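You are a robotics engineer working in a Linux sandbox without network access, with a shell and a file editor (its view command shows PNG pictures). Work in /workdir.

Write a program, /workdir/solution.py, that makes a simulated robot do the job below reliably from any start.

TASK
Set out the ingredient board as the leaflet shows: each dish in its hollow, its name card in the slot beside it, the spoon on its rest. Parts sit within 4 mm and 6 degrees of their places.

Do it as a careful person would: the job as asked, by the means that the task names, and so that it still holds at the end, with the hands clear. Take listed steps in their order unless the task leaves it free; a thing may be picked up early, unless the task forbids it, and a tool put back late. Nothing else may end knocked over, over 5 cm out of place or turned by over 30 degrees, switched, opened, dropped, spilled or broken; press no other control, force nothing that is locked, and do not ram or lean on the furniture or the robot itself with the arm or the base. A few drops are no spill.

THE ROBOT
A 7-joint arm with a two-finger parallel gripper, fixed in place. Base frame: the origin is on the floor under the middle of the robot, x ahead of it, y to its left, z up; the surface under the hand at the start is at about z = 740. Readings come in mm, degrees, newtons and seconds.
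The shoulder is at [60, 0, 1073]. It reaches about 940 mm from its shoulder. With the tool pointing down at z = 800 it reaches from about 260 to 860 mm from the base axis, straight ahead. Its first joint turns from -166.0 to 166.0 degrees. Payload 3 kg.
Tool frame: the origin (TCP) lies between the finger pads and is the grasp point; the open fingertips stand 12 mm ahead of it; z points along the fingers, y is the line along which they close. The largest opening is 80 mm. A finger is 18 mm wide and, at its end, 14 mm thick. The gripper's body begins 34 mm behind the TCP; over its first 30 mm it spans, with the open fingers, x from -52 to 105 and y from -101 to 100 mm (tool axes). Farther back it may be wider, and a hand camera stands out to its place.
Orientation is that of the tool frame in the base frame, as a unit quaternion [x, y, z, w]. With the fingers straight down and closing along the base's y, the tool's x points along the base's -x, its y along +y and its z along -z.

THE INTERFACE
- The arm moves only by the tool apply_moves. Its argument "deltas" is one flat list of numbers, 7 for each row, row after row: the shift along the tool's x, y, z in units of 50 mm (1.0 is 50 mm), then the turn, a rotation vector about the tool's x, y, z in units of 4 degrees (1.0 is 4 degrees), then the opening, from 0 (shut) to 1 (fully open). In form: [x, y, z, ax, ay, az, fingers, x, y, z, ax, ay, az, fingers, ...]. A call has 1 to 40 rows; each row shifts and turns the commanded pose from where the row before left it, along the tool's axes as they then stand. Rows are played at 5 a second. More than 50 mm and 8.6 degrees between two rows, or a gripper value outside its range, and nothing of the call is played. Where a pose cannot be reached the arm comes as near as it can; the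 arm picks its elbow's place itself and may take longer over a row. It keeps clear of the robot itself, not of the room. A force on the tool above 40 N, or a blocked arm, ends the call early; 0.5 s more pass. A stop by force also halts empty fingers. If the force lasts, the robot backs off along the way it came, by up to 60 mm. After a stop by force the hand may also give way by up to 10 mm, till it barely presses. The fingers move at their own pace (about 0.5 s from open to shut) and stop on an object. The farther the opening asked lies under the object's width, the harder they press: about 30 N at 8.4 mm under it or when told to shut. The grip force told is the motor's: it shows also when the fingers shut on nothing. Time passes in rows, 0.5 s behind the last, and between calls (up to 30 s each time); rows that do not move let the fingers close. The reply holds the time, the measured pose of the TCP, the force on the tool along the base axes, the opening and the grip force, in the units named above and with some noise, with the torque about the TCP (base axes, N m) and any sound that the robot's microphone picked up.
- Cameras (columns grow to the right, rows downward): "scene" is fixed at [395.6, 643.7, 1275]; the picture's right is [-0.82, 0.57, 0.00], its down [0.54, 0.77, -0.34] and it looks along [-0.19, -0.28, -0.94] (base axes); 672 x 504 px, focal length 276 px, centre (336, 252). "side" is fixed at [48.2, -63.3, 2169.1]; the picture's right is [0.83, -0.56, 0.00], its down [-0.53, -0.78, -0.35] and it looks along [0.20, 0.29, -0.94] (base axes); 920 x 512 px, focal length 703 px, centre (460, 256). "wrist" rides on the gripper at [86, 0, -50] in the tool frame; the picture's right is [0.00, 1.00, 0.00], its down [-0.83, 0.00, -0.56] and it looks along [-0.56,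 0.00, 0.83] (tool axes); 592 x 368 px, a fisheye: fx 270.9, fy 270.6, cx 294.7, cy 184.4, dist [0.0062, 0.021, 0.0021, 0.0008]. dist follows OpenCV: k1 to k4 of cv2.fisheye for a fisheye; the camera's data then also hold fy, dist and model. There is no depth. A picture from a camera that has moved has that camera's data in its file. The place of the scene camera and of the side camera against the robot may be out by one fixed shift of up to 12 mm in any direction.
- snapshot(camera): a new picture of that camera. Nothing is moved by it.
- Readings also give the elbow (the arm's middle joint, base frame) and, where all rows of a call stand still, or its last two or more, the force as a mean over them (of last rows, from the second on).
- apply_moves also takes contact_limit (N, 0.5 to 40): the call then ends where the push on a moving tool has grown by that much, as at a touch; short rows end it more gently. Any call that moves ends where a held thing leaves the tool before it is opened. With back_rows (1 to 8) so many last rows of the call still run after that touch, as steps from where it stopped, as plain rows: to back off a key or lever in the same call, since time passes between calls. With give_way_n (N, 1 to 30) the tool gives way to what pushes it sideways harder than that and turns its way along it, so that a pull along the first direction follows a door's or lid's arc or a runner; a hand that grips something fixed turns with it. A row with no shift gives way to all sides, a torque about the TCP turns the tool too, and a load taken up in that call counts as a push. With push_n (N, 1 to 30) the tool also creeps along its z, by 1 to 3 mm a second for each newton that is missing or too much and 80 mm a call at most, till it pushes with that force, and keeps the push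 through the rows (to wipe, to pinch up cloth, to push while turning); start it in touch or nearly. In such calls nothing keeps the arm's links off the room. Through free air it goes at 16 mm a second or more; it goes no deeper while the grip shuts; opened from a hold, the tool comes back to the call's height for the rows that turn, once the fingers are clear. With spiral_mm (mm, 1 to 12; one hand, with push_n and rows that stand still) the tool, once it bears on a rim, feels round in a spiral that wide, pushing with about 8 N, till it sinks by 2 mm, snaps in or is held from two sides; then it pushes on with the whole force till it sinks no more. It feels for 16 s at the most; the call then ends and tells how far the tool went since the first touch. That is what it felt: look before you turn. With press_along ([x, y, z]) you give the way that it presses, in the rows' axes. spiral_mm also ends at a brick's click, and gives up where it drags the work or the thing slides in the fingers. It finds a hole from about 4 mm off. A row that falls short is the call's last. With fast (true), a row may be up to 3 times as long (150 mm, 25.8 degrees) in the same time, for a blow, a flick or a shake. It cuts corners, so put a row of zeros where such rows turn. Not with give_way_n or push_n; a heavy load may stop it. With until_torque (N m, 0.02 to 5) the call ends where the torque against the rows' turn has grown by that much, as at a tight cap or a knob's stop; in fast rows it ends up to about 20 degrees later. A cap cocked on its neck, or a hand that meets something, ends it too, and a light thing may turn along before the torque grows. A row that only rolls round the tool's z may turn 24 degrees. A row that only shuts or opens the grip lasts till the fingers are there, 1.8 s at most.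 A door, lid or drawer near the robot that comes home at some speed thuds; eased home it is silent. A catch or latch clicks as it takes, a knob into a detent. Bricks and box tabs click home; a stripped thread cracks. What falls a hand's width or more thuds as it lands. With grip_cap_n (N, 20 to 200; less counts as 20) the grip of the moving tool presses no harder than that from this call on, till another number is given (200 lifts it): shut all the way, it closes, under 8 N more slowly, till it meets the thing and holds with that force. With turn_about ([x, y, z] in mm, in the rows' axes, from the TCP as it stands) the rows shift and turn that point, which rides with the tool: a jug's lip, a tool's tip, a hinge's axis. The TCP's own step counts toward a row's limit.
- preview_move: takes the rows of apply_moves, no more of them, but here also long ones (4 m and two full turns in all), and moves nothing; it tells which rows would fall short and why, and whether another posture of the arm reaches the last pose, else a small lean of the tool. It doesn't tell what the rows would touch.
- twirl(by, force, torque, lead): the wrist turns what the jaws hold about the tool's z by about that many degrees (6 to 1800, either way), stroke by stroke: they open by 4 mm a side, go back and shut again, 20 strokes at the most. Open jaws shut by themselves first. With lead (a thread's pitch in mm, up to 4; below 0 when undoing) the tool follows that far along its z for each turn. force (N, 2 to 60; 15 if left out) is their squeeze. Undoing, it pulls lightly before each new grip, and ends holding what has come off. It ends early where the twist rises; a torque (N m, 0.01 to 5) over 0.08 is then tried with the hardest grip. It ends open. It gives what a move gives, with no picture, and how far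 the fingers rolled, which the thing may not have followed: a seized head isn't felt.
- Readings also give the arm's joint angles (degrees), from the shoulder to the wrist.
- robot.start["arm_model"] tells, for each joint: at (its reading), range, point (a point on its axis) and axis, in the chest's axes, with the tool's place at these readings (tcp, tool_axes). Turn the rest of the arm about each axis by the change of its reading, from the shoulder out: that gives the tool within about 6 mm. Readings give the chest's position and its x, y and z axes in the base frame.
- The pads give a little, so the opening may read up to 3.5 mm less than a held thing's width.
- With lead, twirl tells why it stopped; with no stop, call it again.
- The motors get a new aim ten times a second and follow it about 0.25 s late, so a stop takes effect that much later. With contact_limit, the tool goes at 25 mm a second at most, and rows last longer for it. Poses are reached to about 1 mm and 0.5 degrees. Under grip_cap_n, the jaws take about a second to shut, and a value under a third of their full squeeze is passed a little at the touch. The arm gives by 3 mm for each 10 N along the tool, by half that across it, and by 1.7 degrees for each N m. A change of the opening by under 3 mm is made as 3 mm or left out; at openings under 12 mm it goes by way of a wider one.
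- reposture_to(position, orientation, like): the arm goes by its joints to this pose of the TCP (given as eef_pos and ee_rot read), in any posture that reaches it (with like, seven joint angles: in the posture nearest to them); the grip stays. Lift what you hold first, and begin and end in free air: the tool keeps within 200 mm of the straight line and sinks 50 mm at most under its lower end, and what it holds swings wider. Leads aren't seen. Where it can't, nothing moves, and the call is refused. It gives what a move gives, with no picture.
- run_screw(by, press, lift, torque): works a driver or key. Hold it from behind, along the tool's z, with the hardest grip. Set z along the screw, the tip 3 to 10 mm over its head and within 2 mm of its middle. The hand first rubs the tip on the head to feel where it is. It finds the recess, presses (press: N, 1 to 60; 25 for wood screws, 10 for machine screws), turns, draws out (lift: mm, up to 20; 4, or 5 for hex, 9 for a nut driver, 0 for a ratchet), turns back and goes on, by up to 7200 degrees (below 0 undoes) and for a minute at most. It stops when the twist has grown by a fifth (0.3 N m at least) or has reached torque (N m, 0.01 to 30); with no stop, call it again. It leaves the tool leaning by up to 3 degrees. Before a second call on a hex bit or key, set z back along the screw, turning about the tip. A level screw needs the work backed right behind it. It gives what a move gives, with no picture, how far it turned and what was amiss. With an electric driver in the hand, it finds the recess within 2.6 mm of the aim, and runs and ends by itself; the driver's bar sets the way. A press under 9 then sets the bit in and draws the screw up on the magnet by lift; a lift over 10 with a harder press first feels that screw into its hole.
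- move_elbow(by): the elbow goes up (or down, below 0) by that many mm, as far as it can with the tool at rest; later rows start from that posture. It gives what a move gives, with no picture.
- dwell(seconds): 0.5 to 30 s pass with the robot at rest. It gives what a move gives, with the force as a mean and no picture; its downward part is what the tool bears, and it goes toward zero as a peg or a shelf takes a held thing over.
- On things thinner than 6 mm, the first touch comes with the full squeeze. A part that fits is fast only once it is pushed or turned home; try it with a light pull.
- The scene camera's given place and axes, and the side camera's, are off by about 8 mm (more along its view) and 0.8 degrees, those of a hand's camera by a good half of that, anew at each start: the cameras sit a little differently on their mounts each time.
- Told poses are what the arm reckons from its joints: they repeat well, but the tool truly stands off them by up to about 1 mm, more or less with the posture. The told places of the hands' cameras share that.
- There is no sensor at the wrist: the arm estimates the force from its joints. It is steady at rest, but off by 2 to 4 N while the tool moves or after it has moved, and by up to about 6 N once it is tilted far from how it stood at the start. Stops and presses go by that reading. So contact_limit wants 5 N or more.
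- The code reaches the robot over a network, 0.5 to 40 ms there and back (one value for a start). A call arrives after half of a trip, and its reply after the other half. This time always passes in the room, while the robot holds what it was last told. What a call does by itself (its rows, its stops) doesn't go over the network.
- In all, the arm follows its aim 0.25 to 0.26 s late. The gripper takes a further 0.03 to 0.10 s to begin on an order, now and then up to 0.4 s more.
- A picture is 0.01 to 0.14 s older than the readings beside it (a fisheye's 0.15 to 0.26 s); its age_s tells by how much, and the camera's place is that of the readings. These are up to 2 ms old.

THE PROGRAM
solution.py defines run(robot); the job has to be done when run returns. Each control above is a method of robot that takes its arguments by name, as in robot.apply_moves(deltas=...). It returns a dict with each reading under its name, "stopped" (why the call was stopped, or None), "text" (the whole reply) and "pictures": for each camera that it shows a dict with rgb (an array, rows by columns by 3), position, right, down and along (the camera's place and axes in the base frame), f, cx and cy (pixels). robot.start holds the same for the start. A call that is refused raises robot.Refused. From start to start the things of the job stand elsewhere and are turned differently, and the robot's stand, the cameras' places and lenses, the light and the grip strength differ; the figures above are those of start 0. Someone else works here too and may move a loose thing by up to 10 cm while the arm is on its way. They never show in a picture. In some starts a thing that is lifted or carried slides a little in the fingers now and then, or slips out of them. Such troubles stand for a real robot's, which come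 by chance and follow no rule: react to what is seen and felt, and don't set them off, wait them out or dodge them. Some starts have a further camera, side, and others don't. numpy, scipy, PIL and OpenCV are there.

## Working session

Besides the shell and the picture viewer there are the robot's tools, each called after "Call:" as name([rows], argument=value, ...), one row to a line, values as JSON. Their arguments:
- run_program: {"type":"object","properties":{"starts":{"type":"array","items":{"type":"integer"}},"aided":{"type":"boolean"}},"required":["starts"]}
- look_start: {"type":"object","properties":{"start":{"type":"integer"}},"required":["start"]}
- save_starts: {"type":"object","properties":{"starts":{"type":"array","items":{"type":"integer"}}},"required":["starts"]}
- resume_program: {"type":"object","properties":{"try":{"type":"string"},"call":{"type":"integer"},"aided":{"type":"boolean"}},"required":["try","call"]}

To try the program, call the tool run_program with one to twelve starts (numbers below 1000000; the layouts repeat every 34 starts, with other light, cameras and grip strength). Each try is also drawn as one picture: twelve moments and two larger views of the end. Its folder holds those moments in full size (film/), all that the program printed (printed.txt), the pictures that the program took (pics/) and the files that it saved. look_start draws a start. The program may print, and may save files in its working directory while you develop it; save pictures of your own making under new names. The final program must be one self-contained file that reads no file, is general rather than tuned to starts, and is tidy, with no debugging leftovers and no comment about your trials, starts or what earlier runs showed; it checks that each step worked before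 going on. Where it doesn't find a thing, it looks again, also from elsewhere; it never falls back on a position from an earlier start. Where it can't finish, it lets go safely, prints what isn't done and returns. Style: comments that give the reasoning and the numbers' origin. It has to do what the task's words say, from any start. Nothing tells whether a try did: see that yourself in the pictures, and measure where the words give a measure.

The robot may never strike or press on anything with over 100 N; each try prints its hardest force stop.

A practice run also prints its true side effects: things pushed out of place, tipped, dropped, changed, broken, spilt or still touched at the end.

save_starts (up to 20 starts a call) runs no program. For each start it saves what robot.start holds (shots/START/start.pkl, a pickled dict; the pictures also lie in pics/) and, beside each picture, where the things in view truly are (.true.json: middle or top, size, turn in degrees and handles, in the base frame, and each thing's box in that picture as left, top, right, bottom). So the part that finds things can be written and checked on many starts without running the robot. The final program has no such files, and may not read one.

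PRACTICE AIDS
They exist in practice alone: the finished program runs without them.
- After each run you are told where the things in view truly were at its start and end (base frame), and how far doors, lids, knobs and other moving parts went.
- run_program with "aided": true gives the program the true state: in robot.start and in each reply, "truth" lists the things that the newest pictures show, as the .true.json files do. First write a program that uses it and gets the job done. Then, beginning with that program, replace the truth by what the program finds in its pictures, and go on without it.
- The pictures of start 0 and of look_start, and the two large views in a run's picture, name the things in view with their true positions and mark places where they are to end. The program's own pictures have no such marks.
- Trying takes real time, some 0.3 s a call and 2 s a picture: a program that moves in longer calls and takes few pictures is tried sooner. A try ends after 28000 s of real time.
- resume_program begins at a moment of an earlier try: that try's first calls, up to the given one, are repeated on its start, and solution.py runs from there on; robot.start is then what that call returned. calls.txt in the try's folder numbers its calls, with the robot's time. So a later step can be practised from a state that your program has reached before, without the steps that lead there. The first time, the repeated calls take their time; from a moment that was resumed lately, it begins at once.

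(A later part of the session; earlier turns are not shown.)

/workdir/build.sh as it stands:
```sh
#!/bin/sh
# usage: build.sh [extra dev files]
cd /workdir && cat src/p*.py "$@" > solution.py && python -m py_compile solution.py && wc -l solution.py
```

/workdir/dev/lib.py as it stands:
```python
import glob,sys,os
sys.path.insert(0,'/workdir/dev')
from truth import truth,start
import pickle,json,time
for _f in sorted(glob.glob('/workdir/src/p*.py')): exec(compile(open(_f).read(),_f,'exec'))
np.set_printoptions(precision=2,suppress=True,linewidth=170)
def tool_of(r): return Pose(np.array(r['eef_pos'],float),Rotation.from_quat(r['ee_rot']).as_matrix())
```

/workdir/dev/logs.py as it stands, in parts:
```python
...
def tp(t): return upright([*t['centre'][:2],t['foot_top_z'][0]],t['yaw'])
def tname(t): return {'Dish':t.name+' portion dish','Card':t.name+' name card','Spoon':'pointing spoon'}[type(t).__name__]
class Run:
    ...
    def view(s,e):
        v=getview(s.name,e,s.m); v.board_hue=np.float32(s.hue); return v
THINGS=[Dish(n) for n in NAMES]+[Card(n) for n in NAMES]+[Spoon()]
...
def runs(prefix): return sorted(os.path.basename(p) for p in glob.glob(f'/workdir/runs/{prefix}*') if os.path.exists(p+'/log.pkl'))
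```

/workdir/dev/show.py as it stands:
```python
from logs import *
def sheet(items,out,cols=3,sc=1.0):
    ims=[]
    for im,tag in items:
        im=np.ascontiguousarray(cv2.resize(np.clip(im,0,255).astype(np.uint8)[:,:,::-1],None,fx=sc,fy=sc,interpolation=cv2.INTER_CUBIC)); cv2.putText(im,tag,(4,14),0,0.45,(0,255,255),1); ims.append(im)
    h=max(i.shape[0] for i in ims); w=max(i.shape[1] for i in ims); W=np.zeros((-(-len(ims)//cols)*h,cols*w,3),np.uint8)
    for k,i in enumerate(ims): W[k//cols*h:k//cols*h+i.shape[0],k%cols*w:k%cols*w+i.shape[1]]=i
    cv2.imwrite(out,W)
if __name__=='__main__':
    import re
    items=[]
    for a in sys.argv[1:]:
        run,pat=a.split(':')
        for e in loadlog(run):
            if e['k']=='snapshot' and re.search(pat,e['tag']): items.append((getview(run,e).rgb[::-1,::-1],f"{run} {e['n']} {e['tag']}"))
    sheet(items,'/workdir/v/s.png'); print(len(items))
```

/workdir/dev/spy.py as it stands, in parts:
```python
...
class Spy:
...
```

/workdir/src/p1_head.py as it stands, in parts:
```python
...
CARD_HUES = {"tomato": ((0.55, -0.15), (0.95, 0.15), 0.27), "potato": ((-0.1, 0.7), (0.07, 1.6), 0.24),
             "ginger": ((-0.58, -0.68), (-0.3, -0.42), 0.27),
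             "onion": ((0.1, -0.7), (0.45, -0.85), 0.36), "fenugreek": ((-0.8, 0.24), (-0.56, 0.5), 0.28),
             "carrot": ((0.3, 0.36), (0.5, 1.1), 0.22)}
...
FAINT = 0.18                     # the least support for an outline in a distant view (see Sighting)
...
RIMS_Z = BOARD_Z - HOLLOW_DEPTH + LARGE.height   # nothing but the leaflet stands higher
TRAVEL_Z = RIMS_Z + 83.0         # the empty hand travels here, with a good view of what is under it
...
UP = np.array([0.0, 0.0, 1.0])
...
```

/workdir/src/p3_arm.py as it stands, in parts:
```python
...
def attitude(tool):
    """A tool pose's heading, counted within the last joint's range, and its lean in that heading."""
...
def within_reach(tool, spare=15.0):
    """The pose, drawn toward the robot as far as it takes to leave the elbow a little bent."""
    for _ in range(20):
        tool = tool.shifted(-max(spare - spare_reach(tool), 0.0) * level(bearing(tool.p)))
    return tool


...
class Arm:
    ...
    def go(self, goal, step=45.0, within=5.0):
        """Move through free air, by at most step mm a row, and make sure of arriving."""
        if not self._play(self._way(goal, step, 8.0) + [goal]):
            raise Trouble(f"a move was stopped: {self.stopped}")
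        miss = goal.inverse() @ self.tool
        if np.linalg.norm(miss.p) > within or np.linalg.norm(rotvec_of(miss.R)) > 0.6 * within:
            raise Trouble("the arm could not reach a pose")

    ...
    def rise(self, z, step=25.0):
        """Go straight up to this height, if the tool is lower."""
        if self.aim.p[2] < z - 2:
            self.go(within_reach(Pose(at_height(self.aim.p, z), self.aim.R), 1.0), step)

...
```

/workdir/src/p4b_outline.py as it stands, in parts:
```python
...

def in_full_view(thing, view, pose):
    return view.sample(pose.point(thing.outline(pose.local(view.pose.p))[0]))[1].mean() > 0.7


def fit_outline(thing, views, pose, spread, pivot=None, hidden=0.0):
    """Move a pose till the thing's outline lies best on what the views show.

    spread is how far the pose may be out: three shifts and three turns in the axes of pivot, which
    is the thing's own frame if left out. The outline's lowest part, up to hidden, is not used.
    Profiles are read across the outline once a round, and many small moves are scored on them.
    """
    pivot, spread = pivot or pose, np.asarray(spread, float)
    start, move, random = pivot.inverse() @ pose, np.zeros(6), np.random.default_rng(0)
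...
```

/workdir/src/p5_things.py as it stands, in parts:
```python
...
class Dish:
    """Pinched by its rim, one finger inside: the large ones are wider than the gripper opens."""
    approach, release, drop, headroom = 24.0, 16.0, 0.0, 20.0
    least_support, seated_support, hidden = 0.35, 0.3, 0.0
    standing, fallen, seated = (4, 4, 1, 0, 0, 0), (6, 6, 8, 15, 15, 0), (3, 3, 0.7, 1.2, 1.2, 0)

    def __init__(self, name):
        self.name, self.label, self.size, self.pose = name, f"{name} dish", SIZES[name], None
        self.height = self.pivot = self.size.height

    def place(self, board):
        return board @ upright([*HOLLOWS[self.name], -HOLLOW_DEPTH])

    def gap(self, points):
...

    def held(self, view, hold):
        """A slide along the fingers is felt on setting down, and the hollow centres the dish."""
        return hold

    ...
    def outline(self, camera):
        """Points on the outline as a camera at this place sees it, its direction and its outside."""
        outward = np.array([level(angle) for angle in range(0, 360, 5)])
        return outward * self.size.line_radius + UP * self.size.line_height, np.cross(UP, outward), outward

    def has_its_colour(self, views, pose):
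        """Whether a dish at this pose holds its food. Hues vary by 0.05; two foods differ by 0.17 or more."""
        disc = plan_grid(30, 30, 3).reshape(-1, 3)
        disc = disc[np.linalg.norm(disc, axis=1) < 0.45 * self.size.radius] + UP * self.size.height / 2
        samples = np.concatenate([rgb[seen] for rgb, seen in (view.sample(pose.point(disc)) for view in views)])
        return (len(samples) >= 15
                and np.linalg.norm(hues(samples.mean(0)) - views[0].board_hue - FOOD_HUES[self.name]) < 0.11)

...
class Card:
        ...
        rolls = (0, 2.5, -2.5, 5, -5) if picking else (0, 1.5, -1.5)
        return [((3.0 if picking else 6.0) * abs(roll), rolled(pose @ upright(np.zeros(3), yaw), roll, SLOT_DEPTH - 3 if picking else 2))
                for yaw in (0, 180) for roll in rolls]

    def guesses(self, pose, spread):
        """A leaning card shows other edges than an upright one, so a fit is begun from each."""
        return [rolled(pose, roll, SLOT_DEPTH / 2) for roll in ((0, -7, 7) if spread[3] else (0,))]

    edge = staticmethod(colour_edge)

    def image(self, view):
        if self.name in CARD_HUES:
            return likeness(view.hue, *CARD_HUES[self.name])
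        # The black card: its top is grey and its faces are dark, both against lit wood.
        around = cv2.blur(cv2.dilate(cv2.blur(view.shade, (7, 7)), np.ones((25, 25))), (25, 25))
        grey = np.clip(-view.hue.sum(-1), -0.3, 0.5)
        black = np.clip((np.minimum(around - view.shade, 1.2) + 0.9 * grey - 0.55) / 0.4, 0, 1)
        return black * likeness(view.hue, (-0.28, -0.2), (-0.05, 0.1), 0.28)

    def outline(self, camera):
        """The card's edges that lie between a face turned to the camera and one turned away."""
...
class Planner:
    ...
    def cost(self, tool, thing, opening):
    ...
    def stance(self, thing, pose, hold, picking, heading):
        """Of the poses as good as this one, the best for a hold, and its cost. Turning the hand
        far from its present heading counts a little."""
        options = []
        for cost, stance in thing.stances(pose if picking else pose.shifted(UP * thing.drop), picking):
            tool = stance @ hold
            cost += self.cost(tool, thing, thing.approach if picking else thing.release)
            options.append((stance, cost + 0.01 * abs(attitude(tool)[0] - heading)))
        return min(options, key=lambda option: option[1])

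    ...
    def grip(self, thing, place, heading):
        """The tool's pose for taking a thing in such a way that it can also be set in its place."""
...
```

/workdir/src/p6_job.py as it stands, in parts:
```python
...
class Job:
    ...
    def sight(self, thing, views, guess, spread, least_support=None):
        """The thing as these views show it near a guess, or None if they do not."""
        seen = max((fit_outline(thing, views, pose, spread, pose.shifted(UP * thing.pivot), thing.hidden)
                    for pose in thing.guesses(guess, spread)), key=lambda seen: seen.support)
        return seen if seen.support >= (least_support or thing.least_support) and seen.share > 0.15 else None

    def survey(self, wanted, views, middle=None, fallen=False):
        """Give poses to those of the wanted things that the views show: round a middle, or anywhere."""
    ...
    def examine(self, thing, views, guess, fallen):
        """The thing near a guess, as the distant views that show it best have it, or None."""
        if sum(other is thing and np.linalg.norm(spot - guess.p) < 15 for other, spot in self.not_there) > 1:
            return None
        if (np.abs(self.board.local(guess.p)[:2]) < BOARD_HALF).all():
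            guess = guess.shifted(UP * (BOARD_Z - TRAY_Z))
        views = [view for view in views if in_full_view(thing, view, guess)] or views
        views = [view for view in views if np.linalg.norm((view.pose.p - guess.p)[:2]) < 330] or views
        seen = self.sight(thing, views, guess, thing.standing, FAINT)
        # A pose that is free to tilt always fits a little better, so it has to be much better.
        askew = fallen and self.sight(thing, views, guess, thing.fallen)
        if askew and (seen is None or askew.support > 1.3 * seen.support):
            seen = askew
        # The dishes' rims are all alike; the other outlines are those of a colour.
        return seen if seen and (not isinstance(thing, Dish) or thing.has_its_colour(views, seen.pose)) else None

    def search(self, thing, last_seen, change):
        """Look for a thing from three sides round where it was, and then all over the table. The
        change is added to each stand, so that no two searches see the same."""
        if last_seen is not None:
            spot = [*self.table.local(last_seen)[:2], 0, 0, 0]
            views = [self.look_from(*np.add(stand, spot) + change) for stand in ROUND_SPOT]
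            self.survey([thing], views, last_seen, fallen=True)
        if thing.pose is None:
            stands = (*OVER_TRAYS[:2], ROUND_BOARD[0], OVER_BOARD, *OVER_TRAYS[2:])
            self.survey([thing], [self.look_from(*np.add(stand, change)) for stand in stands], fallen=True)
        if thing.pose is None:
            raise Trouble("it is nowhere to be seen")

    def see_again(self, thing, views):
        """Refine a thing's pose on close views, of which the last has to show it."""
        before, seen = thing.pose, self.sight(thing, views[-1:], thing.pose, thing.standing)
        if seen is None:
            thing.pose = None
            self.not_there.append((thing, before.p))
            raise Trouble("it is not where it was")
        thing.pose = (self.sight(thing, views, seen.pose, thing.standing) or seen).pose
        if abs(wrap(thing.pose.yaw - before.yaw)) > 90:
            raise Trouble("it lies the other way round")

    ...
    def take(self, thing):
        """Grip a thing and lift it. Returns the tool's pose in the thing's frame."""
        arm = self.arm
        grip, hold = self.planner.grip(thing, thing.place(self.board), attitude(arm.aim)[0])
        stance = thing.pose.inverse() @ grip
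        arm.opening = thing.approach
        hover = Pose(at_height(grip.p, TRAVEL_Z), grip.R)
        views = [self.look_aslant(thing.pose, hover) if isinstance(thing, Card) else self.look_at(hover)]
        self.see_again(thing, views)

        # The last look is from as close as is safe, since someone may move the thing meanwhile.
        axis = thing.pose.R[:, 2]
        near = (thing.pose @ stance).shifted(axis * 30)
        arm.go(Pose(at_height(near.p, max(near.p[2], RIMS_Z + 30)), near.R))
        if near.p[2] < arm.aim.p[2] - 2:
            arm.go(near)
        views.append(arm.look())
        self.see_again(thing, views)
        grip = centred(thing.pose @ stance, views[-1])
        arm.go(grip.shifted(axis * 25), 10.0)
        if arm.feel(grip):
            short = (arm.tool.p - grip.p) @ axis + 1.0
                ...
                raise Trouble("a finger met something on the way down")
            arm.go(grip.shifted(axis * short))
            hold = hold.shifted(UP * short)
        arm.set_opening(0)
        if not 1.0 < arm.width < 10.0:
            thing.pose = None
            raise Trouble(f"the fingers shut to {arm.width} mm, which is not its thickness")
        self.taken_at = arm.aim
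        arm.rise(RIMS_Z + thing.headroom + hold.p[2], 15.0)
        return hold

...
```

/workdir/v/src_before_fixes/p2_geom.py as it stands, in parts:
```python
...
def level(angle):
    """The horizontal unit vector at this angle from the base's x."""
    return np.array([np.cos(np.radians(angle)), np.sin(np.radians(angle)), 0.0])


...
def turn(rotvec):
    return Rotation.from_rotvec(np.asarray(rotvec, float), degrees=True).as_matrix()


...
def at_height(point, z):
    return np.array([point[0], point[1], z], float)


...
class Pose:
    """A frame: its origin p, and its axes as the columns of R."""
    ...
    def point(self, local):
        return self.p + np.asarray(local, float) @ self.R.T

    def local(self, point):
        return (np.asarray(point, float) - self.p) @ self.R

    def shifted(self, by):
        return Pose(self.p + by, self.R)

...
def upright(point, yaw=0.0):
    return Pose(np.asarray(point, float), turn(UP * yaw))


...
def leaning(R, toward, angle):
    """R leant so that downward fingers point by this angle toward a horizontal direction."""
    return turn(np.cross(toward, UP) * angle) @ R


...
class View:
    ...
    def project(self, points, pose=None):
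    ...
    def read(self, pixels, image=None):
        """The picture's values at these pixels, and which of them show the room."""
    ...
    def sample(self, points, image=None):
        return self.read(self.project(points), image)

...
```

View /workdir/v/s.png

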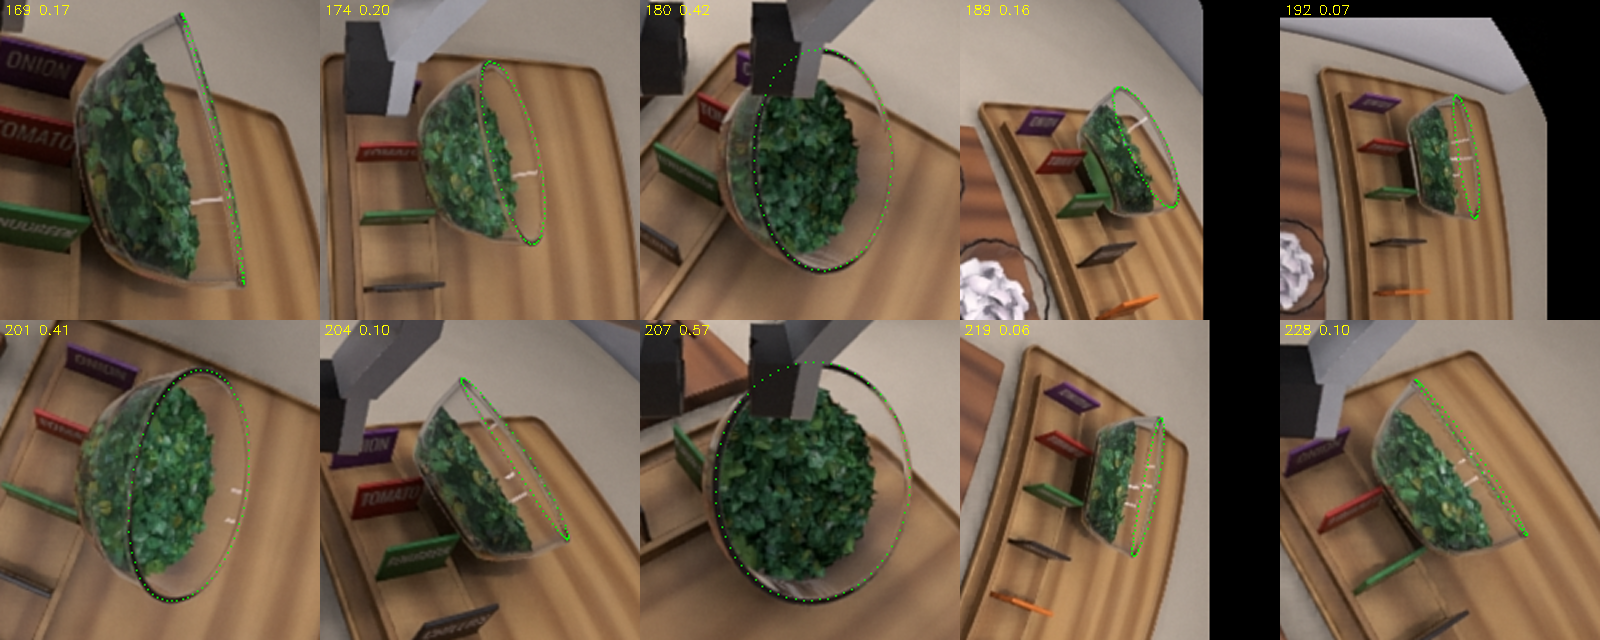

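```bash
cd /workdir; cp -r src src_023; cat dev/e3.py; python - <<'E'
import re
p='src/p5_things.py'; s=open(p).read()
s=s.replace('''    standing, fallen, seated = (4, 4, 1, 0, 0, 0), (6, 6, 8, 15, 15, 0), (3, 3, 0.7, 1.2, 1.2, 0)
''','''    standing, fallen, seated = (4, 4, 1, 0, 0, 0), (7, 7, 7, 12, 12, 0), (3, 3, 0.7, 1.2, 1.2, 0)
''')
s=s.replace('''    def held(self, view, hold):
        """A slide along the fingers''','''    def falls(self, pose):
        """How it may lie after a fall at this spot: propped at any lean, or up on other things."""
        middle = UP * self.height / 2
        leans = [(0, 0)] + list(product((25, 48), range(0, 360, 45)))
        return [Pose(pose.point(middle) + UP * (rise + 0.007 * self.size.radius * lean), leaning(pose.R, level(way), lean))
                @ upright(-middle) for lean, way in leans for rise in (0, 20, 40)]

    def held(self, view, hold):
        """A slide along the fingers''')
s=s.replace('''    edge = staticmethod(colour_edge)

    def image(self, view):
        if self.name in CARD_HUES:''','''    def falls(self, pose):
        return [pose]

    edge = staticmethod(colour_edge)

    def image(self, view):
        if self.name in CARD_HUES:''')
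s=s.replace('''    def held(self, view, hold):
        """The hold as a view''','''    def falls(self, pose):
        return [pose]

    def held(self, view, hold):
        """The hold as a view''')
s=s.replace('''            options.append((stance, cost + 0.01 * abs(attitude(tool)[0] - heading)))''','''            options.append((stance, cost + 0.5 * (tool.tilt - hold.tilt) + 0.01 * abs(attitude(tool)[0] - heading)))''')
s=s.replace('''        """Of the poses as good as this one, the best for a hold, and its cost. Turning the hand
        far from its present heading counts a little."""''','''        """Of the poses as good as this one, the best for a hold, and its cost. A leaning thing is
        best taken with the hand upright, and turning far from the present heading counts a little."""''')
open(p,'w').write(s)

p='src/p6_job.py'; s=open(p).read()
a=s.index("        views = [view for view in views if in_full_view(thing, view, guess)] or views")
b=s.index("    def search(self")
s=s[:a]+'''        seen = self.sight(thing, best_views(thing, views, guess), guess, thing.standing, FAINT)
        least = 1.3 * seen.support if seen else 0.0   # a pose free to tilt always fits a little better
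        for pose in thing.falls(guess) if fallen else ():
            askew = self.sight(thing, best_views(thing, views, pose), pose, thing.fallen)
            if askew and askew.support > least:
                seen, least = askew, askew.support
        # The dishes' rims are all alike; the other outlines are those of a colour.
        if seen and isinstance(thing, Dish) and not thing.has_its_colour(best_views(thing, views, seen.pose), seen.pose):
            return None
        return seen

'''+s[b:]
open(p,'w').write(s)

p='src/p4b_outline.py'; s=open(p).read()
a=s.index("def in_full_view"); b=s.index("def fit_outline")
s=s[:a]+'''def best_views(thing, views, pose):
    """The views that have a thing's outline in full and look down on it, if there are such. From
    over 52 degrees aside a glass rim no longer shows dark."""
    views = [view for view in views
             if view.sample(pose.point(thing.outline(pose.local(view.pose.p))[0]))[1].mean() > 0.7] or views
    cameras = [pose.local(view.pose.p) for view in views]
    return [view for view, (x, y, z) in zip(views, cameras) if np.hypot(x, y) < 1.3 * z] or views


'''+s[b:]
open(p,'w').write(s)
E
```

```text
from logs import *
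class J(Job):
    def __init__(s): s.not_there=[]
# replay the first survey, reporting weak true sightings and strong false ones
def one(run):
    R=Run(run); E=[e for e in R.snaps if e['tag']==''][1:5]; V=[R.view(e) for e in E]
    j=J(); j.board=R.B; j.things=THINGS; rec={}
    for t in THINGS: t.pose=None
    def ex(t,*a):
        s=Job.examine(j,t,*a)
        if s: rec.setdefault(t,[]).append(s)
        return s
    j.examine=ex; j.survey(THINGS,V); out=[]
    TT={t:tp(E[-1]['T'][tname(t)]) for t in THINGS}
    for t in THINGS:
        T=TT[t]; d=99 if t.pose is None else np.linalg.norm((t.pose.p-T.p)[:2])
        good=max([s.support*s.share**.5 for s in rec.get(t,[]) if np.linalg.norm((s.pose.p-T.p)[:2])<8]+[0]); bad=max([s.support*s.share**.5 for s in rec.get(t,[]) if min(np.linalg.norm((s.pose.p-q.p)[:2]) for q in TT.values())>=35]+[0])
        if good<0.25 or d>3.5 or bad>0.6*good: out.append(f'{t.label} {good:.2f} d{d:.1f} /{bad:.2f}')
    return f'{run} '+' | '.join(out)
if __name__=='__main__':
    from multiprocessing import Pool
    with Pool(2) as p:
        for l in p.imap(one,[r for a in sys.argv[1:] for r in runs(a)]): print(l)
```

```bash
cd /workdir/dev; cat > e41.py <<'E'
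from logs import *
from itertools import groupby
class J(Job):
    def __init__(s): s.not_there=[]
def one(run):
    R=Run(run); out=[]
    for tag,g in groupby(R.snaps,key=lambda e:e['tag']):
        if 'search' not in tag: continue
        g=list(g); t=[t for t in THINGS if tag.endswith(t.label)][0]
        if len(sys.argv)>2 and sys.argv[2] not in tag: continue
        sets=[g[k:k+3] for k in range(0,len(g),9)][:4]
        for E in sets:
            T=E[-1]['T']; q=T[tname(t)]; j=J(); j.board=R.B; j.things=THINGS
            for o in THINGS: o.pose=tp(T[tname(o)])
            mid=np.mean([tool_of(e).p for e in E],0); t0=time.time()
            rec=[]
            def ex(t,*a):
                s=Job.examine(j,t,*a)
                if s: rec.append((round(s.support,2),round(s.share,2),round(s.pose.tilt),round(np.linalg.norm(s.pose.point(UP*t.height/2)-q['centre']),1)))
                return s
            j.examine=ex
            j.survey([t],[R.view(e) for e in E],mid,True)
            out.append(f"{run} {E[0]['n']} {t.label} true tilt {q['tilt']} z {q['centre'][2]} -> "+('None' if t.pose is None else f"{(t.pose.point(UP*t.height/2)-q['centre']).round(1)} {t.pose.tilt:.0f}")+f" {rec} {time.time()-t0:.0f}s")
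    return '\n'.join(out)
if __name__=='__main__':
    from multiprocessing import Pool
    with Pool(2) as p:
        for l in p.imap(one,[r for a in sys.argv[1].split(',') for r in runs(a)]):
            if l: print(l)
E
time python e41.py 019,021,022,023 dish; time python e3.py 022 023
```

```text
019_start42 177 potato dish true tilt 0 z 771.0 -> [-0.4 -0.2 -0.1] 0 [(0.83, 0.82, 0, np.float64(0.4)), (0.65, 0.85, 3, np.float64(2.7))] 12s
021_start49 86 onion dish true tilt 0 z 765.0 -> [ 1.1 -0.3 -1.5] 0 [(0.73, 0.9, 0, np.float64(1.9)), (0.37, 0.72, 64, np.float64(256.3))] 8s
021_start49 173 carrot dish true tilt 0 z 771.0 -> [ 0.   0.1 -0.2] 0 [(0.86, 0.84, 0, np.float64(0.2))] 15s
022_start54 107 onion dish true tilt 0 z 765.0 -> [ 0.7  0.5 -1.4] 0 [(0.6, 1.0, 0, np.float64(1.7))] 8s
023_start55 157 carrot dish true tilt 8 z 776.0 -> [ 0.1 -0.3  0.2] 8 [(0.81, 0.96, 8, np.float64(0.4)), (0.44, 1.0, 19, np.float64(50.2))] 8s
023_start59 107 onion dish true tilt 0 z 765.0 -> [ 0.1 -1.2 -1.5] 0 [(0.68, 0.97, 0, np.float64(1.9))] 8s
023_start59 174 fenugreek dish true tilt 46 z 790.0 -> [-0.2 -3.6  3.3] 47 [(0.38, 0.76, 47, np.float64(4.9))] 10s
023_start59 201 fenugreek dish true tilt 46 z 790.0 -> [-1.  -2.1 -0.3] 46 [(0.46, 0.9, 46, np.float64(2.4))] 10s
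023_start59 228 fenugreek dish true tilt 46 z 790.0 -> None [] 4s
023_start59 255 fenugreek dish true tilt 46 z 790.0 -> None [] 6s
023_start59 595 fenugreek dish true tilt 34 z 788.0 -> [-1.1 -1.1  0. ] 34 [(0.54, 1.0, 34, np.float64(1.5))] 5s
023_start59 622 fenugreek dish true tilt 34 z 788.0 -> [-0.9 -0.8 -3.4] 34 [(0.4, 0.75, 34, np.float64(3.6))] 5s
023_start59 649 fenugreek dish true tilt 34 z 788.0 -> [-0.9 -1.   0.3] 34 [(0.61, 1.0, 34, np.float64(1.4))] 4s
023_start59 676 fenugreek dish true tilt 34 z 788.0 -> None [] 5s
023_start64 135 potato dish true tilt 10 z 777.0 -> [-0.5  1.2  1.6] 11 [(0.96, 0.85, 11, np.float64(2.1)), (0.8, 0.75, 10, np.float64(1.9))] 13s
023_start66 51 ginger dish true tilt 0 z 765.0 -> [ 0.4 -0.7 -0.6] 0 [(0.66, 0.94, 0, np.float64(1.1)), (0.48, 0.15, 9, np.float64(204.5))] 8s
022_start50 
022_start51 
022_start52 
022_start53 
022_start54 chilli card 0.38 d1.5 /0.23
022_start55 
022_start56 tomato card 0.32 d3.9 /0.00 | spoon 0.33 d1.0 /0.25
022_start57 
023_start55 onion card 0.43 d3.6 /0.00
023_start58 tomato card 0.31 d3.6 /0.00
023_start59 tomato card 0.33 d3.9 /0.00 | onion card 0.37 d3.6 /0.00
023_start60 
023_start61 chilli card 0.46 d0.5 /0.28
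023_start62 spoon 0.45 d0.3 /0.29
023_start64 
023_start65 
023_start66 tomato card 0.29 d3.1 /0.22
023_start67 tomato card 0.23 d1.3 /0.00 | chilli card 0.42 d2.9 /0.27
real	1m20.025s
user	2m23.540s
sys	0m0.674s

real	1m19.206s
user	2m13.013s
sys	0m16.330s
```

```bash
cd /workdir; python - <<'E'
p='src/p6_job.py'; s=open(p).read()
s=s.replace('''        before, seen = thing.pose, self.sight(thing, views[-1:], thing.pose, thing.standing)
''','''        spread = thing.fallen if isinstance(thing, Dish) and thing.pose.tilt > 5 else thing.standing
        before, seen = thing.pose, self.sight(thing, views[-1:], thing.pose, spread)
''')
s=s.replace('''        thing.pose = (self.sight(thing, views, seen.pose, thing.standing) or seen).pose''','''        thing.pose = (self.sight(thing, views, seen.pose, spread) or seen).pose''')
s=s.replace('''        hover = Pose(at_height(grip.p, TRAVEL_Z), grip.R)
        views = [self.look_aslant''','''        axis = thing.pose.R[:, 2]
        hover = grip.shifted(axis * (TRAVEL_Z - grip.p[2]) / max(axis[2], 0.6))
        views = [self.look_aslant''')
s=s.replace('''        arm.rise(RIMS_Z + thing.headroom + hold.p[2], 15.0)
        return hold''','''        lean = np.cross(UP, axis) / max(np.hypot(*axis[:2]), 1e-9) * thing.pose.tilt
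        arm.rise(RIMS_Z + thing.headroom + hold.p[2] + 0.5 * thing.pose.tilt, 15.0)
        if thing.pose.tilt > 10:
            arm.go(within_reach(Pose(arm.aim.p, turn(-lean) @ arm.aim.R), 1.0))
        return hold''')
open(p,'w').write(s)
E
cat > dev/drop.py <<'E'

# practice only: let things fall in mid-carry
import random as _random
DROP_KINDS=('Dish',); ONLY_DISHES=True
_getattr=Spy.__getattr__
def _dropping(s,k):
    g=_getattr(s,k)
    if k!='apply_moves': return g
    def h(**kw):
        d=kw['deltas']; n=len(d)//7; gone=s.__dict__.setdefault('gone',set())
        if s.stack[-1:]==['carry'] and n>6 and type(s.thing).__name__ in DROP_KINDS and s.thing not in gone:
            gone.add(s.thing); rnd=_random.Random(hash((n,round(d[0]*1000)))); j=rnd.randrange(2,n-2)
            rows=[list(d[7*i:7*i+7]) for i in range(j+2)]
            for r in rows[j:]: r[6]=0.15
            rows+=[[0,0,0,0,0,0,0.15],[0,0,0,0,0,0,0],[0,0,0,0,0,0,0]]
            r=dict(g(deltas=[float(x) for row in rows for x in row])); r['stopped']='practice drop'
            q=s.T[tname(s.thing)]; print('  DROP',s.n,s.thing.label,j,'of',n,q['centre'],'tilt',q['tilt'])
            return r
        return g(**kw)
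    return h
Spy.__getattr__=_dropping
if ONLY_DISHES:
    _set_out=Job.set_out
    def _only(self,thing):
        if isinstance(thing,Dish): _set_out(self,thing)
    Job.set_out=_only
E
./build.sh dev/spy.py dev/drop.py
```

```text
1605 solution.py
```

Call:
run_program(starts=[59,4,12,21], aided=true)

```text
start 59: the program ran to its end; ended at 578 s after 399 calls; force stops 0; side effects: none; picture: runs/024_start59/film.png
truly, at the start (base frame, mm): ingredient board middle [657.0, 24.0, 756.0], turned -92.0 degrees; pointing spoon middle [563.0, 328.0, 754.0], turned 1.0 degrees; potato portion dish middle [746.0, 461.0, 771.0], turned -89.0 degrees; potato name card middle [578.0, -277.0, 765.0], turned -90.0 degrees; tomato portion dish middle [651.0, -370.0, 765.0], turned -131.0 degrees; tomato name card middle [762.0, -277.0, 765.0], turned -90.0 degrees; chilli portion dish middle [788.0, 334.0, 765.0], turned -89.0 degrees; chilli name card middle [670.0, -277.0, 765.0], turned -90.0 degrees; ginger portion dish middle [519.0, -389.0, 765.0], turned -36.0 degrees; ginger name card middle [532.0, -277.0, 765.0], turned -90.0 degrees; onion portion dish middle [681.0, 335.0, 765.0], turned -89.0 degrees; onion name card middle [808.0, -277.0, 765.0], turned -90.0 degrees; fenugreek portion dish middle [778.0, -405.0, 771.0], turned -90.0 degrees; fenugreek name card middle [716.0, -277.0, 765.0], turned -90.0 degrees; carrot portion dish middle [540.0, 487.0, 771.0], turned -66.0 degrees; carrot name card middle [624.0, -277.0, 765.0], turned -90.0 degrees
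truly, at the end (base frame, mm): ingredient board middle [657.0, 24.0, 756.0], turned -92.0 degrees; pointing spoon middle [563.0, 328.0, 754.0], turned 1.0 degrees; potato portion dish middle [718.0, 22.0, 775.0], turned -99.0 degrees; potato name card middle [580.0, -278.0, 765.0], turned -90.0 degrees; tomato portion dish middle [749.0, 148.0, 769.0], turned -122.0 degrees; tomato name card middle [762.0, -278.0, 765.0], turned -90.0 degrees; chilli portion dish middle [739.0, -105.0, 769.0], turned -89.0 degrees; chilli name card middle [670.0, -278.0, 765.0], turned -90.0 degrees; ginger portion dish middle [661.0, 188.0, 769.0], turned 42.0 degrees; ginger name card middle [534.0, -277.0, 765.0], turned -90.0 degrees; onion portion dish middle [646.0, -139.0, 769.0], turned -102.0 degrees; onion name card middle [808.0, -279.0, 765.0], turned -90.0 degrees; fenugreek portion dish middle [593.0, 97.0, 775.0], turned -93.0 degrees; fenugreek name card middle [718.0, -281.0, 765.0], turned -90.0 degrees; carrot portion dish middle [588.0, -42.0, 775.0], turned -63.0 degrees; carrot name card middle [624.0, -278.0, 765.0], turned -90.0 degrees
  ~~ slide 45 set_out/put/carry tomato dish [1.0, -20.0, 62.0] tilt 24 w 0.0
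  DROP 45 tomato dish 18 of 21 [749.0, 134.0, 777.0] tilt 24
tomato dish: a move was stopped: practice drop
  >> 49 set_out/search tomato dish
  survey missed tomato dish
  ~~ slide 110 set_out/put/carry chilli dish [32.0, 17.0, 75.0] tilt 19 w 0.0
  DROP 110 chilli dish 11 of 18 [745.0, 28.0, 775.0] tilt 19
chilli dish: a move was stopped: practice drop
  >> 114 set_out/search chilli dish
  ~~ slide 157 set_out/put/carry ginger dish [81.0, 5.0, 65.0] tilt 21 w 0.0
  !! 157 set_out/put/carry ginger dish | ginger name card [532.0, -277.0, 765.0] -90.0 -> [534.0, -275.0, 767.0] -89.0 tilt 9
  DROP 157 ginger dish 4 of 23 [506.0, -311.0, 778.0] tilt 21
ginger dish: a move was stopped: practice drop
  >> 161 set_out/search ginger dish
  ~~ slide 204 set_out/put/carry onion dish [-43.0, -3.0, 66.0] tilt 0 w 0.0
  DROP 204 onion dish 9 of 20 [663.0, 99.0, 779.0] tilt 0
onion dish: a move was stopped: practice drop
  >> 208 set_out/search onion dish
  ~~ slide 250 set_out/put/carry potato dish [-1.0, 42.0, 86.0] tilt 0 w 0.0
  DROP 250 potato dish 2 of 18 [743.0, 429.0, 771.0] tilt 0
potato dish: a move was stopped: practice drop
  >> 254 set_out/search potato dish
  ~~ slide 296 set_out/put/carry fenugreek dish [-20.0, -45.0, 73.0] tilt 9 w 0.0
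  !! 296 set_out/put/carry fenugreek dish | fenugreek name card [716.0, -277.0, 765.0] -90.0 -> [717.0, -285.0, 771.0] -92.0 tilt 21
  DROP 296 fenugreek dish 8 of 21 [712.0, -208.0, 784.0] tilt 9
fenugreek dish: a move was stopped: practice drop
  >> 300 set_out/search fenugreek dish
  !! 319 set_out/take fenugreek dish | fenugreek name card [717.0, -285.0, 772.0] -91.0 -> [718.0, -281.0, 765.0] -90.0 tilt 5
  ~~ slide 341 set_out/put/carry carrot dish [-5.0, 4.0, 63.0] tilt 16 w 0.0
  DROP 341 carrot dish 17 of 21 [593.0, -17.0, 785.0] tilt 16
carrot dish: a move was stopped: practice drop
  >> 345 set_out/search carrot dish
Not in place: tomato card, potato card, chilli card, ginger card, onion card, fenugreek card, carrot card, spoon
calls 399 clock 578.0

start 4: the program ran to its end; ended at 930 s after 601 calls; force stops 0; side effects: none; picture: runs/024_start4/film.png
truly, at the start (base frame, mm): ingredient board middle [421.0, -386.0, 756.0], turned 46.0 degrees; pointing spoon middle [599.0, -134.0, 754.0], turned -44.0 degrees; potato portion dish middle [822.0, -167.0, 771.0], turned -134.0 degrees; potato name card middle [177.0, -569.0, 765.0], turned -135.0 degrees; tomato portion dish middle [138.0, -711.0, 765.0], turned -135.0 degrees; tomato name card middle [308.0, -699.0, 765.0], turned -135.0 degrees; chilli portion dish middle [764.0, -287.0, 765.0], turned -134.0 degrees; chilli name card middle [243.0, -634.0, 765.0], turned -135.0 degrees; ginger portion dish middle [21.0, -648.0, 765.0], turned -103.0 degrees; ginger name card middle [145.0, -537.0, 765.0], turned -135.0 degrees; onion portion dish middle [688.0, -212.0, 765.0], turned -134.0 degrees; onion name card middle [340.0, -732.0, 765.0], turned -135.0 degrees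; fenugreek portion dish middle [228.0, -801.0, 771.0], turned -135.0 degrees; fenugreek name card middle [275.0, -667.0, 765.0], turned -135.0 degrees; carrot portion dish middle [670.0, -17.0, 771.0], turned -45.0 degrees; carrot name card middle [210.0, -602.0, 765.0], turned -135.0 degrees
truly, at the end (base frame, mm): ingredient board middle [421.0, -386.0, 756.0], turned 46.0 degrees; pointing spoon middle [599.0, -134.0, 754.0], turned -44.0 degrees; potato portion dish middle [377.0, -344.0, 775.0], turned -134.0 degrees; potato name card middle [178.0, -568.0, 765.0], turned -135.0 degrees; tomato portion dish middle [271.0, -415.0, 769.0], turned -141.0 degrees; tomato name card middle [391.0, -690.0, 749.0], turned 45.0 degrees; chilli portion dish middle [537.0, -271.0, 792.0], turned -134.0 degrees; chilli name card middle [243.0, -633.0, 765.0], turned -135.0 degrees; ginger portion dish middle [308.0, -506.0, 769.0], turned -101.0 degrees; ginger name card middle [146.0, -536.0, 765.0], turned -135.0 degrees; onion portion dish middle [538.0, -270.0, 769.0], turned -131.0 degrees; onion name card middle [342.0, -730.0, 765.0], turned -135.0 degrees; fenugreek portion dish middle [419.0, -483.0, 775.0], turned -140.0 degrees; fenugreek name card middle [276.0, -665.0, 765.0], turned -135.0 degrees; carrot portion dish middle [517.0, -383.0, 775.0], turned -38.0 degrees; carrot name card middle [211.0, -601.0, 765.0], turned -135.0 degrees
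0
  DROP 155 tomato dish 3 of 14 [173.0, -654.0, 765.0] tilt 0
tomato dish: a move was stopped: practice drop
  >> 159 set_out/search tomato dish
  ~~ slide 202 set_out/put/carry chilli dish [-69.0, 0.0, 52.0] tilt 0 w 0.0
  DROP 202 chilli dish 9 of 14 [537.0, -271.0, 792.0] tilt 0
chilli dish: a move was stopped: practice drop
  >> 206 set_out/search chilli dish
  survey missed chilli dish
  survey missed chilli dish
chilli dish: it is nowhere to be seen
  >> 233 set_out/search chilli dish
  survey missed chilli dish
  survey missed chilli dish
chilli dish: it is nowhere to be seen
  >> 260 set_out/search chilli dish
  survey missed chilli dish
  survey missed chilli dish
chilli dish: it is nowhere to be seen
  >> 287 set_out/search chilli dish
  survey missed chilli dish
  survey missed chilli dish
chilli dish: it is nowhere to be seen
  !! 326 set_out/put/carry fenugreek dish | tomato name card [308.0, -699.0, 765.0] -135.0 -> [391.0, -690.0, 749.0] 45.0 tilt 90
  ~~ slide 326 set_out/put/carry fenugreek dish [-15.0, -44.0, 86.0] tilt 0 w 0.0
  DROP 326 fenugreek dish 3 of 16 [256.0, -755.0, 771.0] tilt 0
fenugreek dish: a move was stopped: practice drop
  >> 330 set_out/search fenugreek dish
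  ~~ slide 372 set_out/put/carry carrot dish [-38.0, 47.0, 70.0] tilt 0 w 0.0
  DROP 372 carrot dish 3 of 17 [644.0, -74.0, 771.0] tilt 0
carrot dish: a move was stopped: practice drop
  >> 376 set_out/search carrot dish
  ~~ slide 400 set_out/put carrot dish [-0.0, -0.0, 5.0] tilt 0 w 2.4
  ~~ slide 418 set_out/put/carry potato dish [-10.0, 18.0, 66.0] tilt 9 w 0.0
  DROP 418 potato dish 16 of 19 [388.0, -338.0, 781.0] tilt 9
potato dish: a move was stopped: practice drop
  >> 422 set_out/search potato dish
  >> 463 set_out/search chilli dish
  survey missed chilli dish
chilli dish: it is nowhere to be seen
  >> 481 set_out/search chilli dish
  survey missed chilli dish
  survey missed chilli dish
chilli dish: it is nowhere to be seen
  >> 508 set_out/search chilli dish
  survey missed chilli dish
  survey missed chilli dish
chilli dish: it is nowhere to be seen
  >> 535 set_out/search chilli dish
  survey missed chilli dish
  survey missed chilli dish
chilli dish: it is nowhere to be seen
  >> 562 set_out/search chilli dish
  survey missed chilli dish
  survey missed chilli dish
chilli dish: it is nowhere to be seen
Not in place: chilli dish, tomato card, potato card, chilli card, ginger card, onion card, fenugreek card, carrot card, spoon
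calls 601 clock 930.2

start 12: the program crashed; ended at 537 s after 370 calls; force stops 0; side effects: none; picture: runs/024_start12/film.png
truly, at the start (base frame, mm): ingredient board middle [421.0, 459.0, 756.0], turned -44.0 degrees; pointing spoon middle [146.0, 598.0, 754.0], turned 47.0 degrees; potato portion dish middle [157.0, 803.0, 771.0], turned -139.0 degrees; potato name card middle [564.0, 186.0, 765.0], turned -45.0 degrees; tomato portion dish middle [705.0, 147.0, 765.0], turned -45.0 degrees; tomato name card middle [693.0, 317.0, 765.0], turned -45.0 degrees; chilli portion dish middle [299.0, 763.0, 765.0], turned -43.0 degrees; chilli name card middle [628.0, 252.0, 765.0], turned -45.0 degrees; ginger portion dish middle [659.0, 29.0, 765.0], turned 48.0 degrees; ginger name card middle [531.0, 153.0, 765.0], turned -45.0 degrees; onion portion dish middle [224.0, 687.0, 765.0], turned -43.0 degrees; onion name card middle [725.0, 350.0, 765.0], turned -45.0 degrees; fenugreek portion dish middle [795.0, 239.0, 771.0], turned -45.0 degrees; fenugreek name card middle [661.0, 284.0, 765.0], turned -45.0 degrees; carrot portion dish middle [14.0, 672.0, 771.0], turned 8.0 degrees; carrot name card middle [596.0, 219.0, 765.0], turned -45.0 degrees
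truly, at the end (base frame, mm): ingredient board middle [421.0, 459.0, 756.0], turned -44.0 degrees; pointing spoon middle [145.0, 598.0, 754.0], turned 46.0 degrees; potato portion dish middle [464.0, 501.0, 775.0], turned -126.0 degrees; potato name card middle [564.0, 186.0, 765.0], turned -45.0 degrees; tomato portion dish middle [394.0, 616.0, 775.0], turned -39.0 degrees; tomato name card middle [693.0, 317.0, 765.0], turned -45.0 degrees; chilli portion dish middle [574.0, 434.0, 769.0], turned -42.0 degrees; chilli name card middle [628.0, 252.0, 765.0], turned -45.0 degrees; ginger portion dish middle [300.0, 573.0, 769.0], turned 44.0 degrees; ginger name card middle [531.0, 153.0, 765.0], turned -45.0 degrees; onion portion dish middle [537.0, 342.0, 769.0], turned -19.0 degrees; onion name card middle [725.0, 350.0, 765.0], turned -45.0 degrees; fenugreek portion dish middle [327.0, 461.0, 775.0], turned -51.0 degrees; fenugreek name card middle [661.0, 284.0, 765.0], turned -45.0 degrees; carrot portion dish middle [424.0, 364.0, 775.0], turned 62.0 degrees; carrot name card middle [596.0, 219.0, 765.0], turned -45.0 degrees
rch onion dish
  ~~ slide 230 set_out/put/carry potato dish [15.0, 24.0, 52.0] tilt 26 w 0.0
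  !! 230 set_out/put/carry potato dish | tomato portion dish [392.0, 611.0, 769.0] -43.0 -> [393.0, 612.0, 777.0] -38.0 tilt 26
  DROP 230 potato dish 12 of 18 [386.0, 547.0, 799.0] tilt 26
potato dish: a move was stopped: practice drop
  >> 234 set_out/search potato dish
  !! 252 set_out/take potato dish | tomato portion dish [393.0, 612.0, 777.0] -38.0 -> [393.0, 613.0, 776.0] -38.0 tilt 23
  !! 253 set_out/take potato dish | tomato portion dish [393.0, 613.0, 776.0] -38.0 -> [394.0, 617.0, 775.0] -39.0 tilt 16
  ~~ slide 276 set_out/put/carry fenugreek dish [47.0, -11.0, 67.0] tilt 0 w 0.0
  DROP 276 fenugreek dish 16 of 21 [387.0, 412.0, 785.0] tilt 0
fenugreek dish: a move was stopped: practice drop
  >> 280 set_out/search fenugreek dish
  ~~ slide 321 set_out/put/carry carrot dish [-24.0, 53.0, 58.0] tilt 7 w 0.0
  DROP 321 carrot dish 7 of 21 [157.0, 563.0, 783.0] tilt 7
carrot dish: a move was stopped: practice drop
  >> 325 set_out/search carrot dish
  >> 367 review/inspect tomato dish
calls 370 clock 537.5
Traceback (most recent call last):
  File "solution.py", line 1577, in run
    try: plain_run(spy)
         ~~~~~~~~~^^^^^
  File "solution.py", line 1515, in run
    job.work()
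    ~~~~~~~~^^
  File "solution.py", line 1137, in work
    self.review()
    ~~~~~~~~~~~^^
  File "solution.py", line 1560, in g
    r=f(self,*a,**kw)
  File "solution.py", line 1505, in review
    self.inspect(thing)
    ~~~~~~~~~~~~^^^^^^^
  File "solution.py", line 1560, in g
    r=f(self,*a,**kw)
  File "solution.py", line 1467, in inspect
    self.board_lost = not any(map(self.board_is_there, views))
                          ~~~^^^^^^^^^^^^^^^^^^^^^^^^^^^^^^^^^
  File "solution.py", line 1208, in board_is_there
    near = sorted(self.done, key=lambda thing: np.linalg.norm(thing.pose.p - view.tool.p))[:4]
           ~~~~~~^^^^^^^^^^^^^^^^^^^^^^^^^^^^^^^^^^^^^^^^^^^^^^^^^^^^^^^^^^^^^^^^^^^^^^^^^
  File "solution.py", line 1208, in <lambda>
    near = sorted(self.done, key=lambda thing: np.linalg.norm(thing.pose.p - view.tool.p))[:4]
                                                              ^^^^^^^^^^^^
AttributeError: 'NoneType' object has no attribute 'p'

start 21: the program ran to its end; ended at 984 s after 639 calls; force stops 0; side effects: none; picture: runs/024_start21/film.png
truly, at the start (base frame, mm): ingredient board middle [512.0, 386.0, 756.0], turned -46.0 degrees; pointing spoon middle [246.0, 547.0, 754.0], turned 45.0 degrees; potato portion dish middle [287.0, 780.0, 771.0], turned -36.0 degrees; potato name card middle [675.0, 142.0, 765.0], turned -45.0 degrees; tomato portion dish middle [841.0, 60.0, 765.0], turned -57.0 degrees; tomato name card middle [805.0, 272.0, 765.0], turned -45.0 degrees; chilli portion dish middle [404.0, 707.0, 765.0], turned -45.0 degrees; chilli name card middle [740.0, 207.0, 765.0], turned -45.0 degrees; ginger portion dish middle [740.0, 26.0, 765.0], turned -45.0 degrees; ginger name card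 middle [643.0, 110.0, 765.0], turned -45.0 degrees; onion portion dish middle [326.0, 633.0, 765.0], turned -45.0 degrees; onion name card middle [838.0, 305.0, 765.0], turned -45.0 degrees; fenugreek portion dish middle [907.0, 193.0, 771.0], turned -45.0 degrees; fenugreek name card middle [773.0, 240.0, 765.0], turned -45.0 degrees; carrot portion dish middle [158.0, 643.0, 771.0], turned -45.0 degrees; carrot name card middle [708.0, 175.0, 765.0], turned -45.0 degrees
truly, at the end (base frame, mm): ingredient board middle [512.0, 386.0, 756.0], turned -46.0 degrees; pointing spoon middle [245.0, 547.0, 754.0], turned 44.0 degrees; potato portion dish middle [554.0, 427.0, 775.0], turned -39.0 degrees; potato name card middle [675.0, 142.0, 765.0], turned -45.0 degrees; tomato portion dish middle [783.0, 104.0, 765.0], turned 78.0 degrees; tomato name card middle [805.0, 272.0, 765.0], turned -45.0 degrees; chilli portion dish middle [661.0, 358.0, 769.0], turned -27.0 degrees; chilli name card middle [739.0, 208.0, 765.0], turned -45.0 degrees; ginger portion dish middle [394.0, 503.0, 769.0], turned -44.0 degrees; ginger name card middle [643.0, 110.0, 765.0], turned -45.0 degrees; onion portion dish middle [625.0, 264.0, 769.0], turned -45.0 degrees; onion name card middle [838.0, 305.0, 765.0], turned -45.0 degrees; fenugreek portion dish middle [418.0, 391.0, 775.0], turned -48.0 degrees; fenugreek name card middle [773.0, 239.0, 765.0], turned -45.0 degrees; carrot portion dish middle [513.0, 291.0, 775.0], turned -54.0 degrees; carrot name card middle [706.0, 174.0, 765.0], turned -45.0 degrees
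vey missed tomato dish
  survey missed tomato dish
tomato dish: it is nowhere to be seen
  ~~ slide 215 set_out/put/carry onion dish [-1.0, 0.0, 68.0] tilt 20 w 0.0
  DROP 215 onion dish 16 of 19 [619.0, 273.0, 776.0] tilt 20
onion dish: a move was stopped: practice drop
  >> 219 set_out/search onion dish
  survey off onion dish [-0.8 -1.2 -5.7] 17 20
  ~~ slide 262 set_out/put/carry ginger dish [9.0, 25.0, 61.0] tilt 0 w 0.0
  DROP 262 ginger dish 18 of 23 [405.0, 465.0, 779.0] tilt 0
ginger dish: a move was stopped: practice drop
  >> 266 set_out/search ginger dish
  ~~ slide 309 set_out/put/carry potato dish [-41.0, 26.0, 76.0] tilt 0 w 0.0
  DROP 309 potato dish 4 of 18 [356.0, 698.0, 771.0] tilt 0
potato dish: a move was stopped: practice drop
  >> 313 set_out/search potato dish
  ~~ slide 355 set_out/put/carry carrot dish [-21.0, 59.0, 59.0] tilt 10 w 0.0
  DROP 355 carrot dish 7 of 20 [283.0, 509.0, 780.0] tilt 10
carrot dish: a move was stopped: practice drop
  >> 359 set_out/search carrot dish
  !! 392 set_out/take fenugreek dish | fenugreek portion dish [907.0, 193.0, 771.0] -45.0 -> [865.0, 170.0, 771.0] -48.0 tilt 0
fenugreek dish: it is not where it was
  >> 396 set_out/search fenugreek dish
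  ~~ slide 417 set_out/put/carry fenugreek dish [14.0, -49.0, 45.0] tilt 0 w 0.0
  DROP 417 fenugreek dish 5 of 20 [755.0, 217.0, 813.0] tilt 0
fenugreek dish: a move was stopped: practice drop
  >> 421 set_out/search fenugreek dish
  survey missed fenugreek dish
  survey missed fenugreek dish
fenugreek dish: it is nowhere to be seen
  >> 448 set_out/search fenugreek dish
  survey off fenugreek dish [ 52.1   2.4 -47.6] 16 0
fenugreek dish: it is not where it was
  >> 460 set_out/search fenugreek dish
  >> 501 set_out/search tomato dish
  survey missed tomato dish
tomato dish: it is nowhere to be seen
  >> 519 set_out/search tomato dish
  survey missed tomato dish
  survey missed tomato dish
tomato dish: it is nowhere to be seen
  >> 546 set_out/search tomato dish
  survey missed tomato dish
  survey missed tomato dish
tomato dish: it is nowhere to be seen
  >> 573 set_out/search tomato dish
  survey missed tomato dish
  survey missed tomato dish
tomato dish: it is nowhere to be seen
  >> 600 set_out/search tomato dish
  survey missed tomato dish
  survey missed tomato dish
tomato dish: it is nowhere to be seen
Not in place: tomato dish, tomato card, potato card, chilli card, ginger card, onion card, fenugreek card, carrot card, spoon
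calls 639 clock 984.5
```

```bash
cd /workdir/dev; grep -v "survey missed\|nowhere" ../runs/024_start21/printed.txt | head -14;  head -12 ../runs/024_start4/printed.txt; cat > e42.py <<'E'
from show import *
# crops round a thing's true place: run:label:from:to
items=[]
for a in sys.argv[1:]:
    run,label,lo,hi=a.split(':'); R=Run(run); t=[t for t in THINGS if t.label==label][0]
    for e in R.snaps:
        if int(lo)<=e['n']<=int(hi):
            q=e['T'][tname(t)]; v=R.view(e); x,y=np.round(v.project(np.array([q['centre']]))[0]).astype(int)
            if not (20<x<572 and 10<y<358): continue
            im=np.pad(v.rgb,((90,90),(90,90),(0,0)))
            items.append((im[y:y+180,x:x+180][::-1,::-1],f"{run[-2:]} {e['n']} z{q['centre'][2]:.0f} t{q['tilt']}"))
sheet(items[:24],'/workdir/v/s.png',6,1.5); print(len(items))
E
python e42.py "024_start21:tomato dish:95:125" "024_start4:chilli dish:203:225" "024_start21:fenugreek dish:418:440"
```

```text
  ~~ slide 45 set_out/put/carry chilli dish [-23.0, 30.0, 71.0] tilt 0 w 0.0
  DROP 45 chilli dish 7 of 18 [510.0, 561.0, 779.0] tilt 0
chilli dish: a move was stopped: practice drop
  >> 49 set_out/search chilli dish
  ~~ slide 91 set_out/put/carry tomato dish [99.0, -84.0, 91.0] tilt 180 w 0.0
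  DROP 91 tomato dish 6 of 23 [783.0, 104.0, 765.0] tilt 180
tomato dish: a move was stopped: practice drop
  >> 95 set_out/search tomato dish
  >> 122 set_out/search tomato dish
  >> 149 set_out/search tomato dish
  >> 176 set_out/search tomato dish
  ~~ slide 215 set_out/put/carry onion dish [-1.0, 0.0, 68.0] tilt 20 w 0.0
  DROP 215 onion dish 16 of 19 [619.0, 273.0, 776.0] tilt 20
onion dish: a move was stopped: practice drop
  ~~ slide 45 set_out/put/carry ginger dish [37.0, -12.0, 83.0] tilt 0 w 0.0
  DROP 45 ginger dish 4 of 14 [108.0, -602.0, 765.0] tilt 0
ginger dish: a move was stopped: practice drop
  >> 49 set_out/search ginger dish
  !! 62 set_out/take ginger dish | ginger portion dish [108.0, -602.0, 765.0] -103.0 -> [71.0, -652.0, 765.0] -102.0 tilt 0
ginger dish: it is not where it was
  >> 66 set_out/search ginger dish
  ~~ slide 108 set_out/put/carry onion dish [-52.0, 7.0, 74.0] tilt 19 w 0.0
  DROP 108 onion dish 3 of 9 [637.0, -229.0, 772.0] tilt 19
onion dish: a move was stopped: practice drop
  >> 112 set_out/search onion dish
  ~~ slide 155 set_out/put/carry tomato dish [-52.0, -20.0, 74.0] tilt 0 w 0.0
18
```

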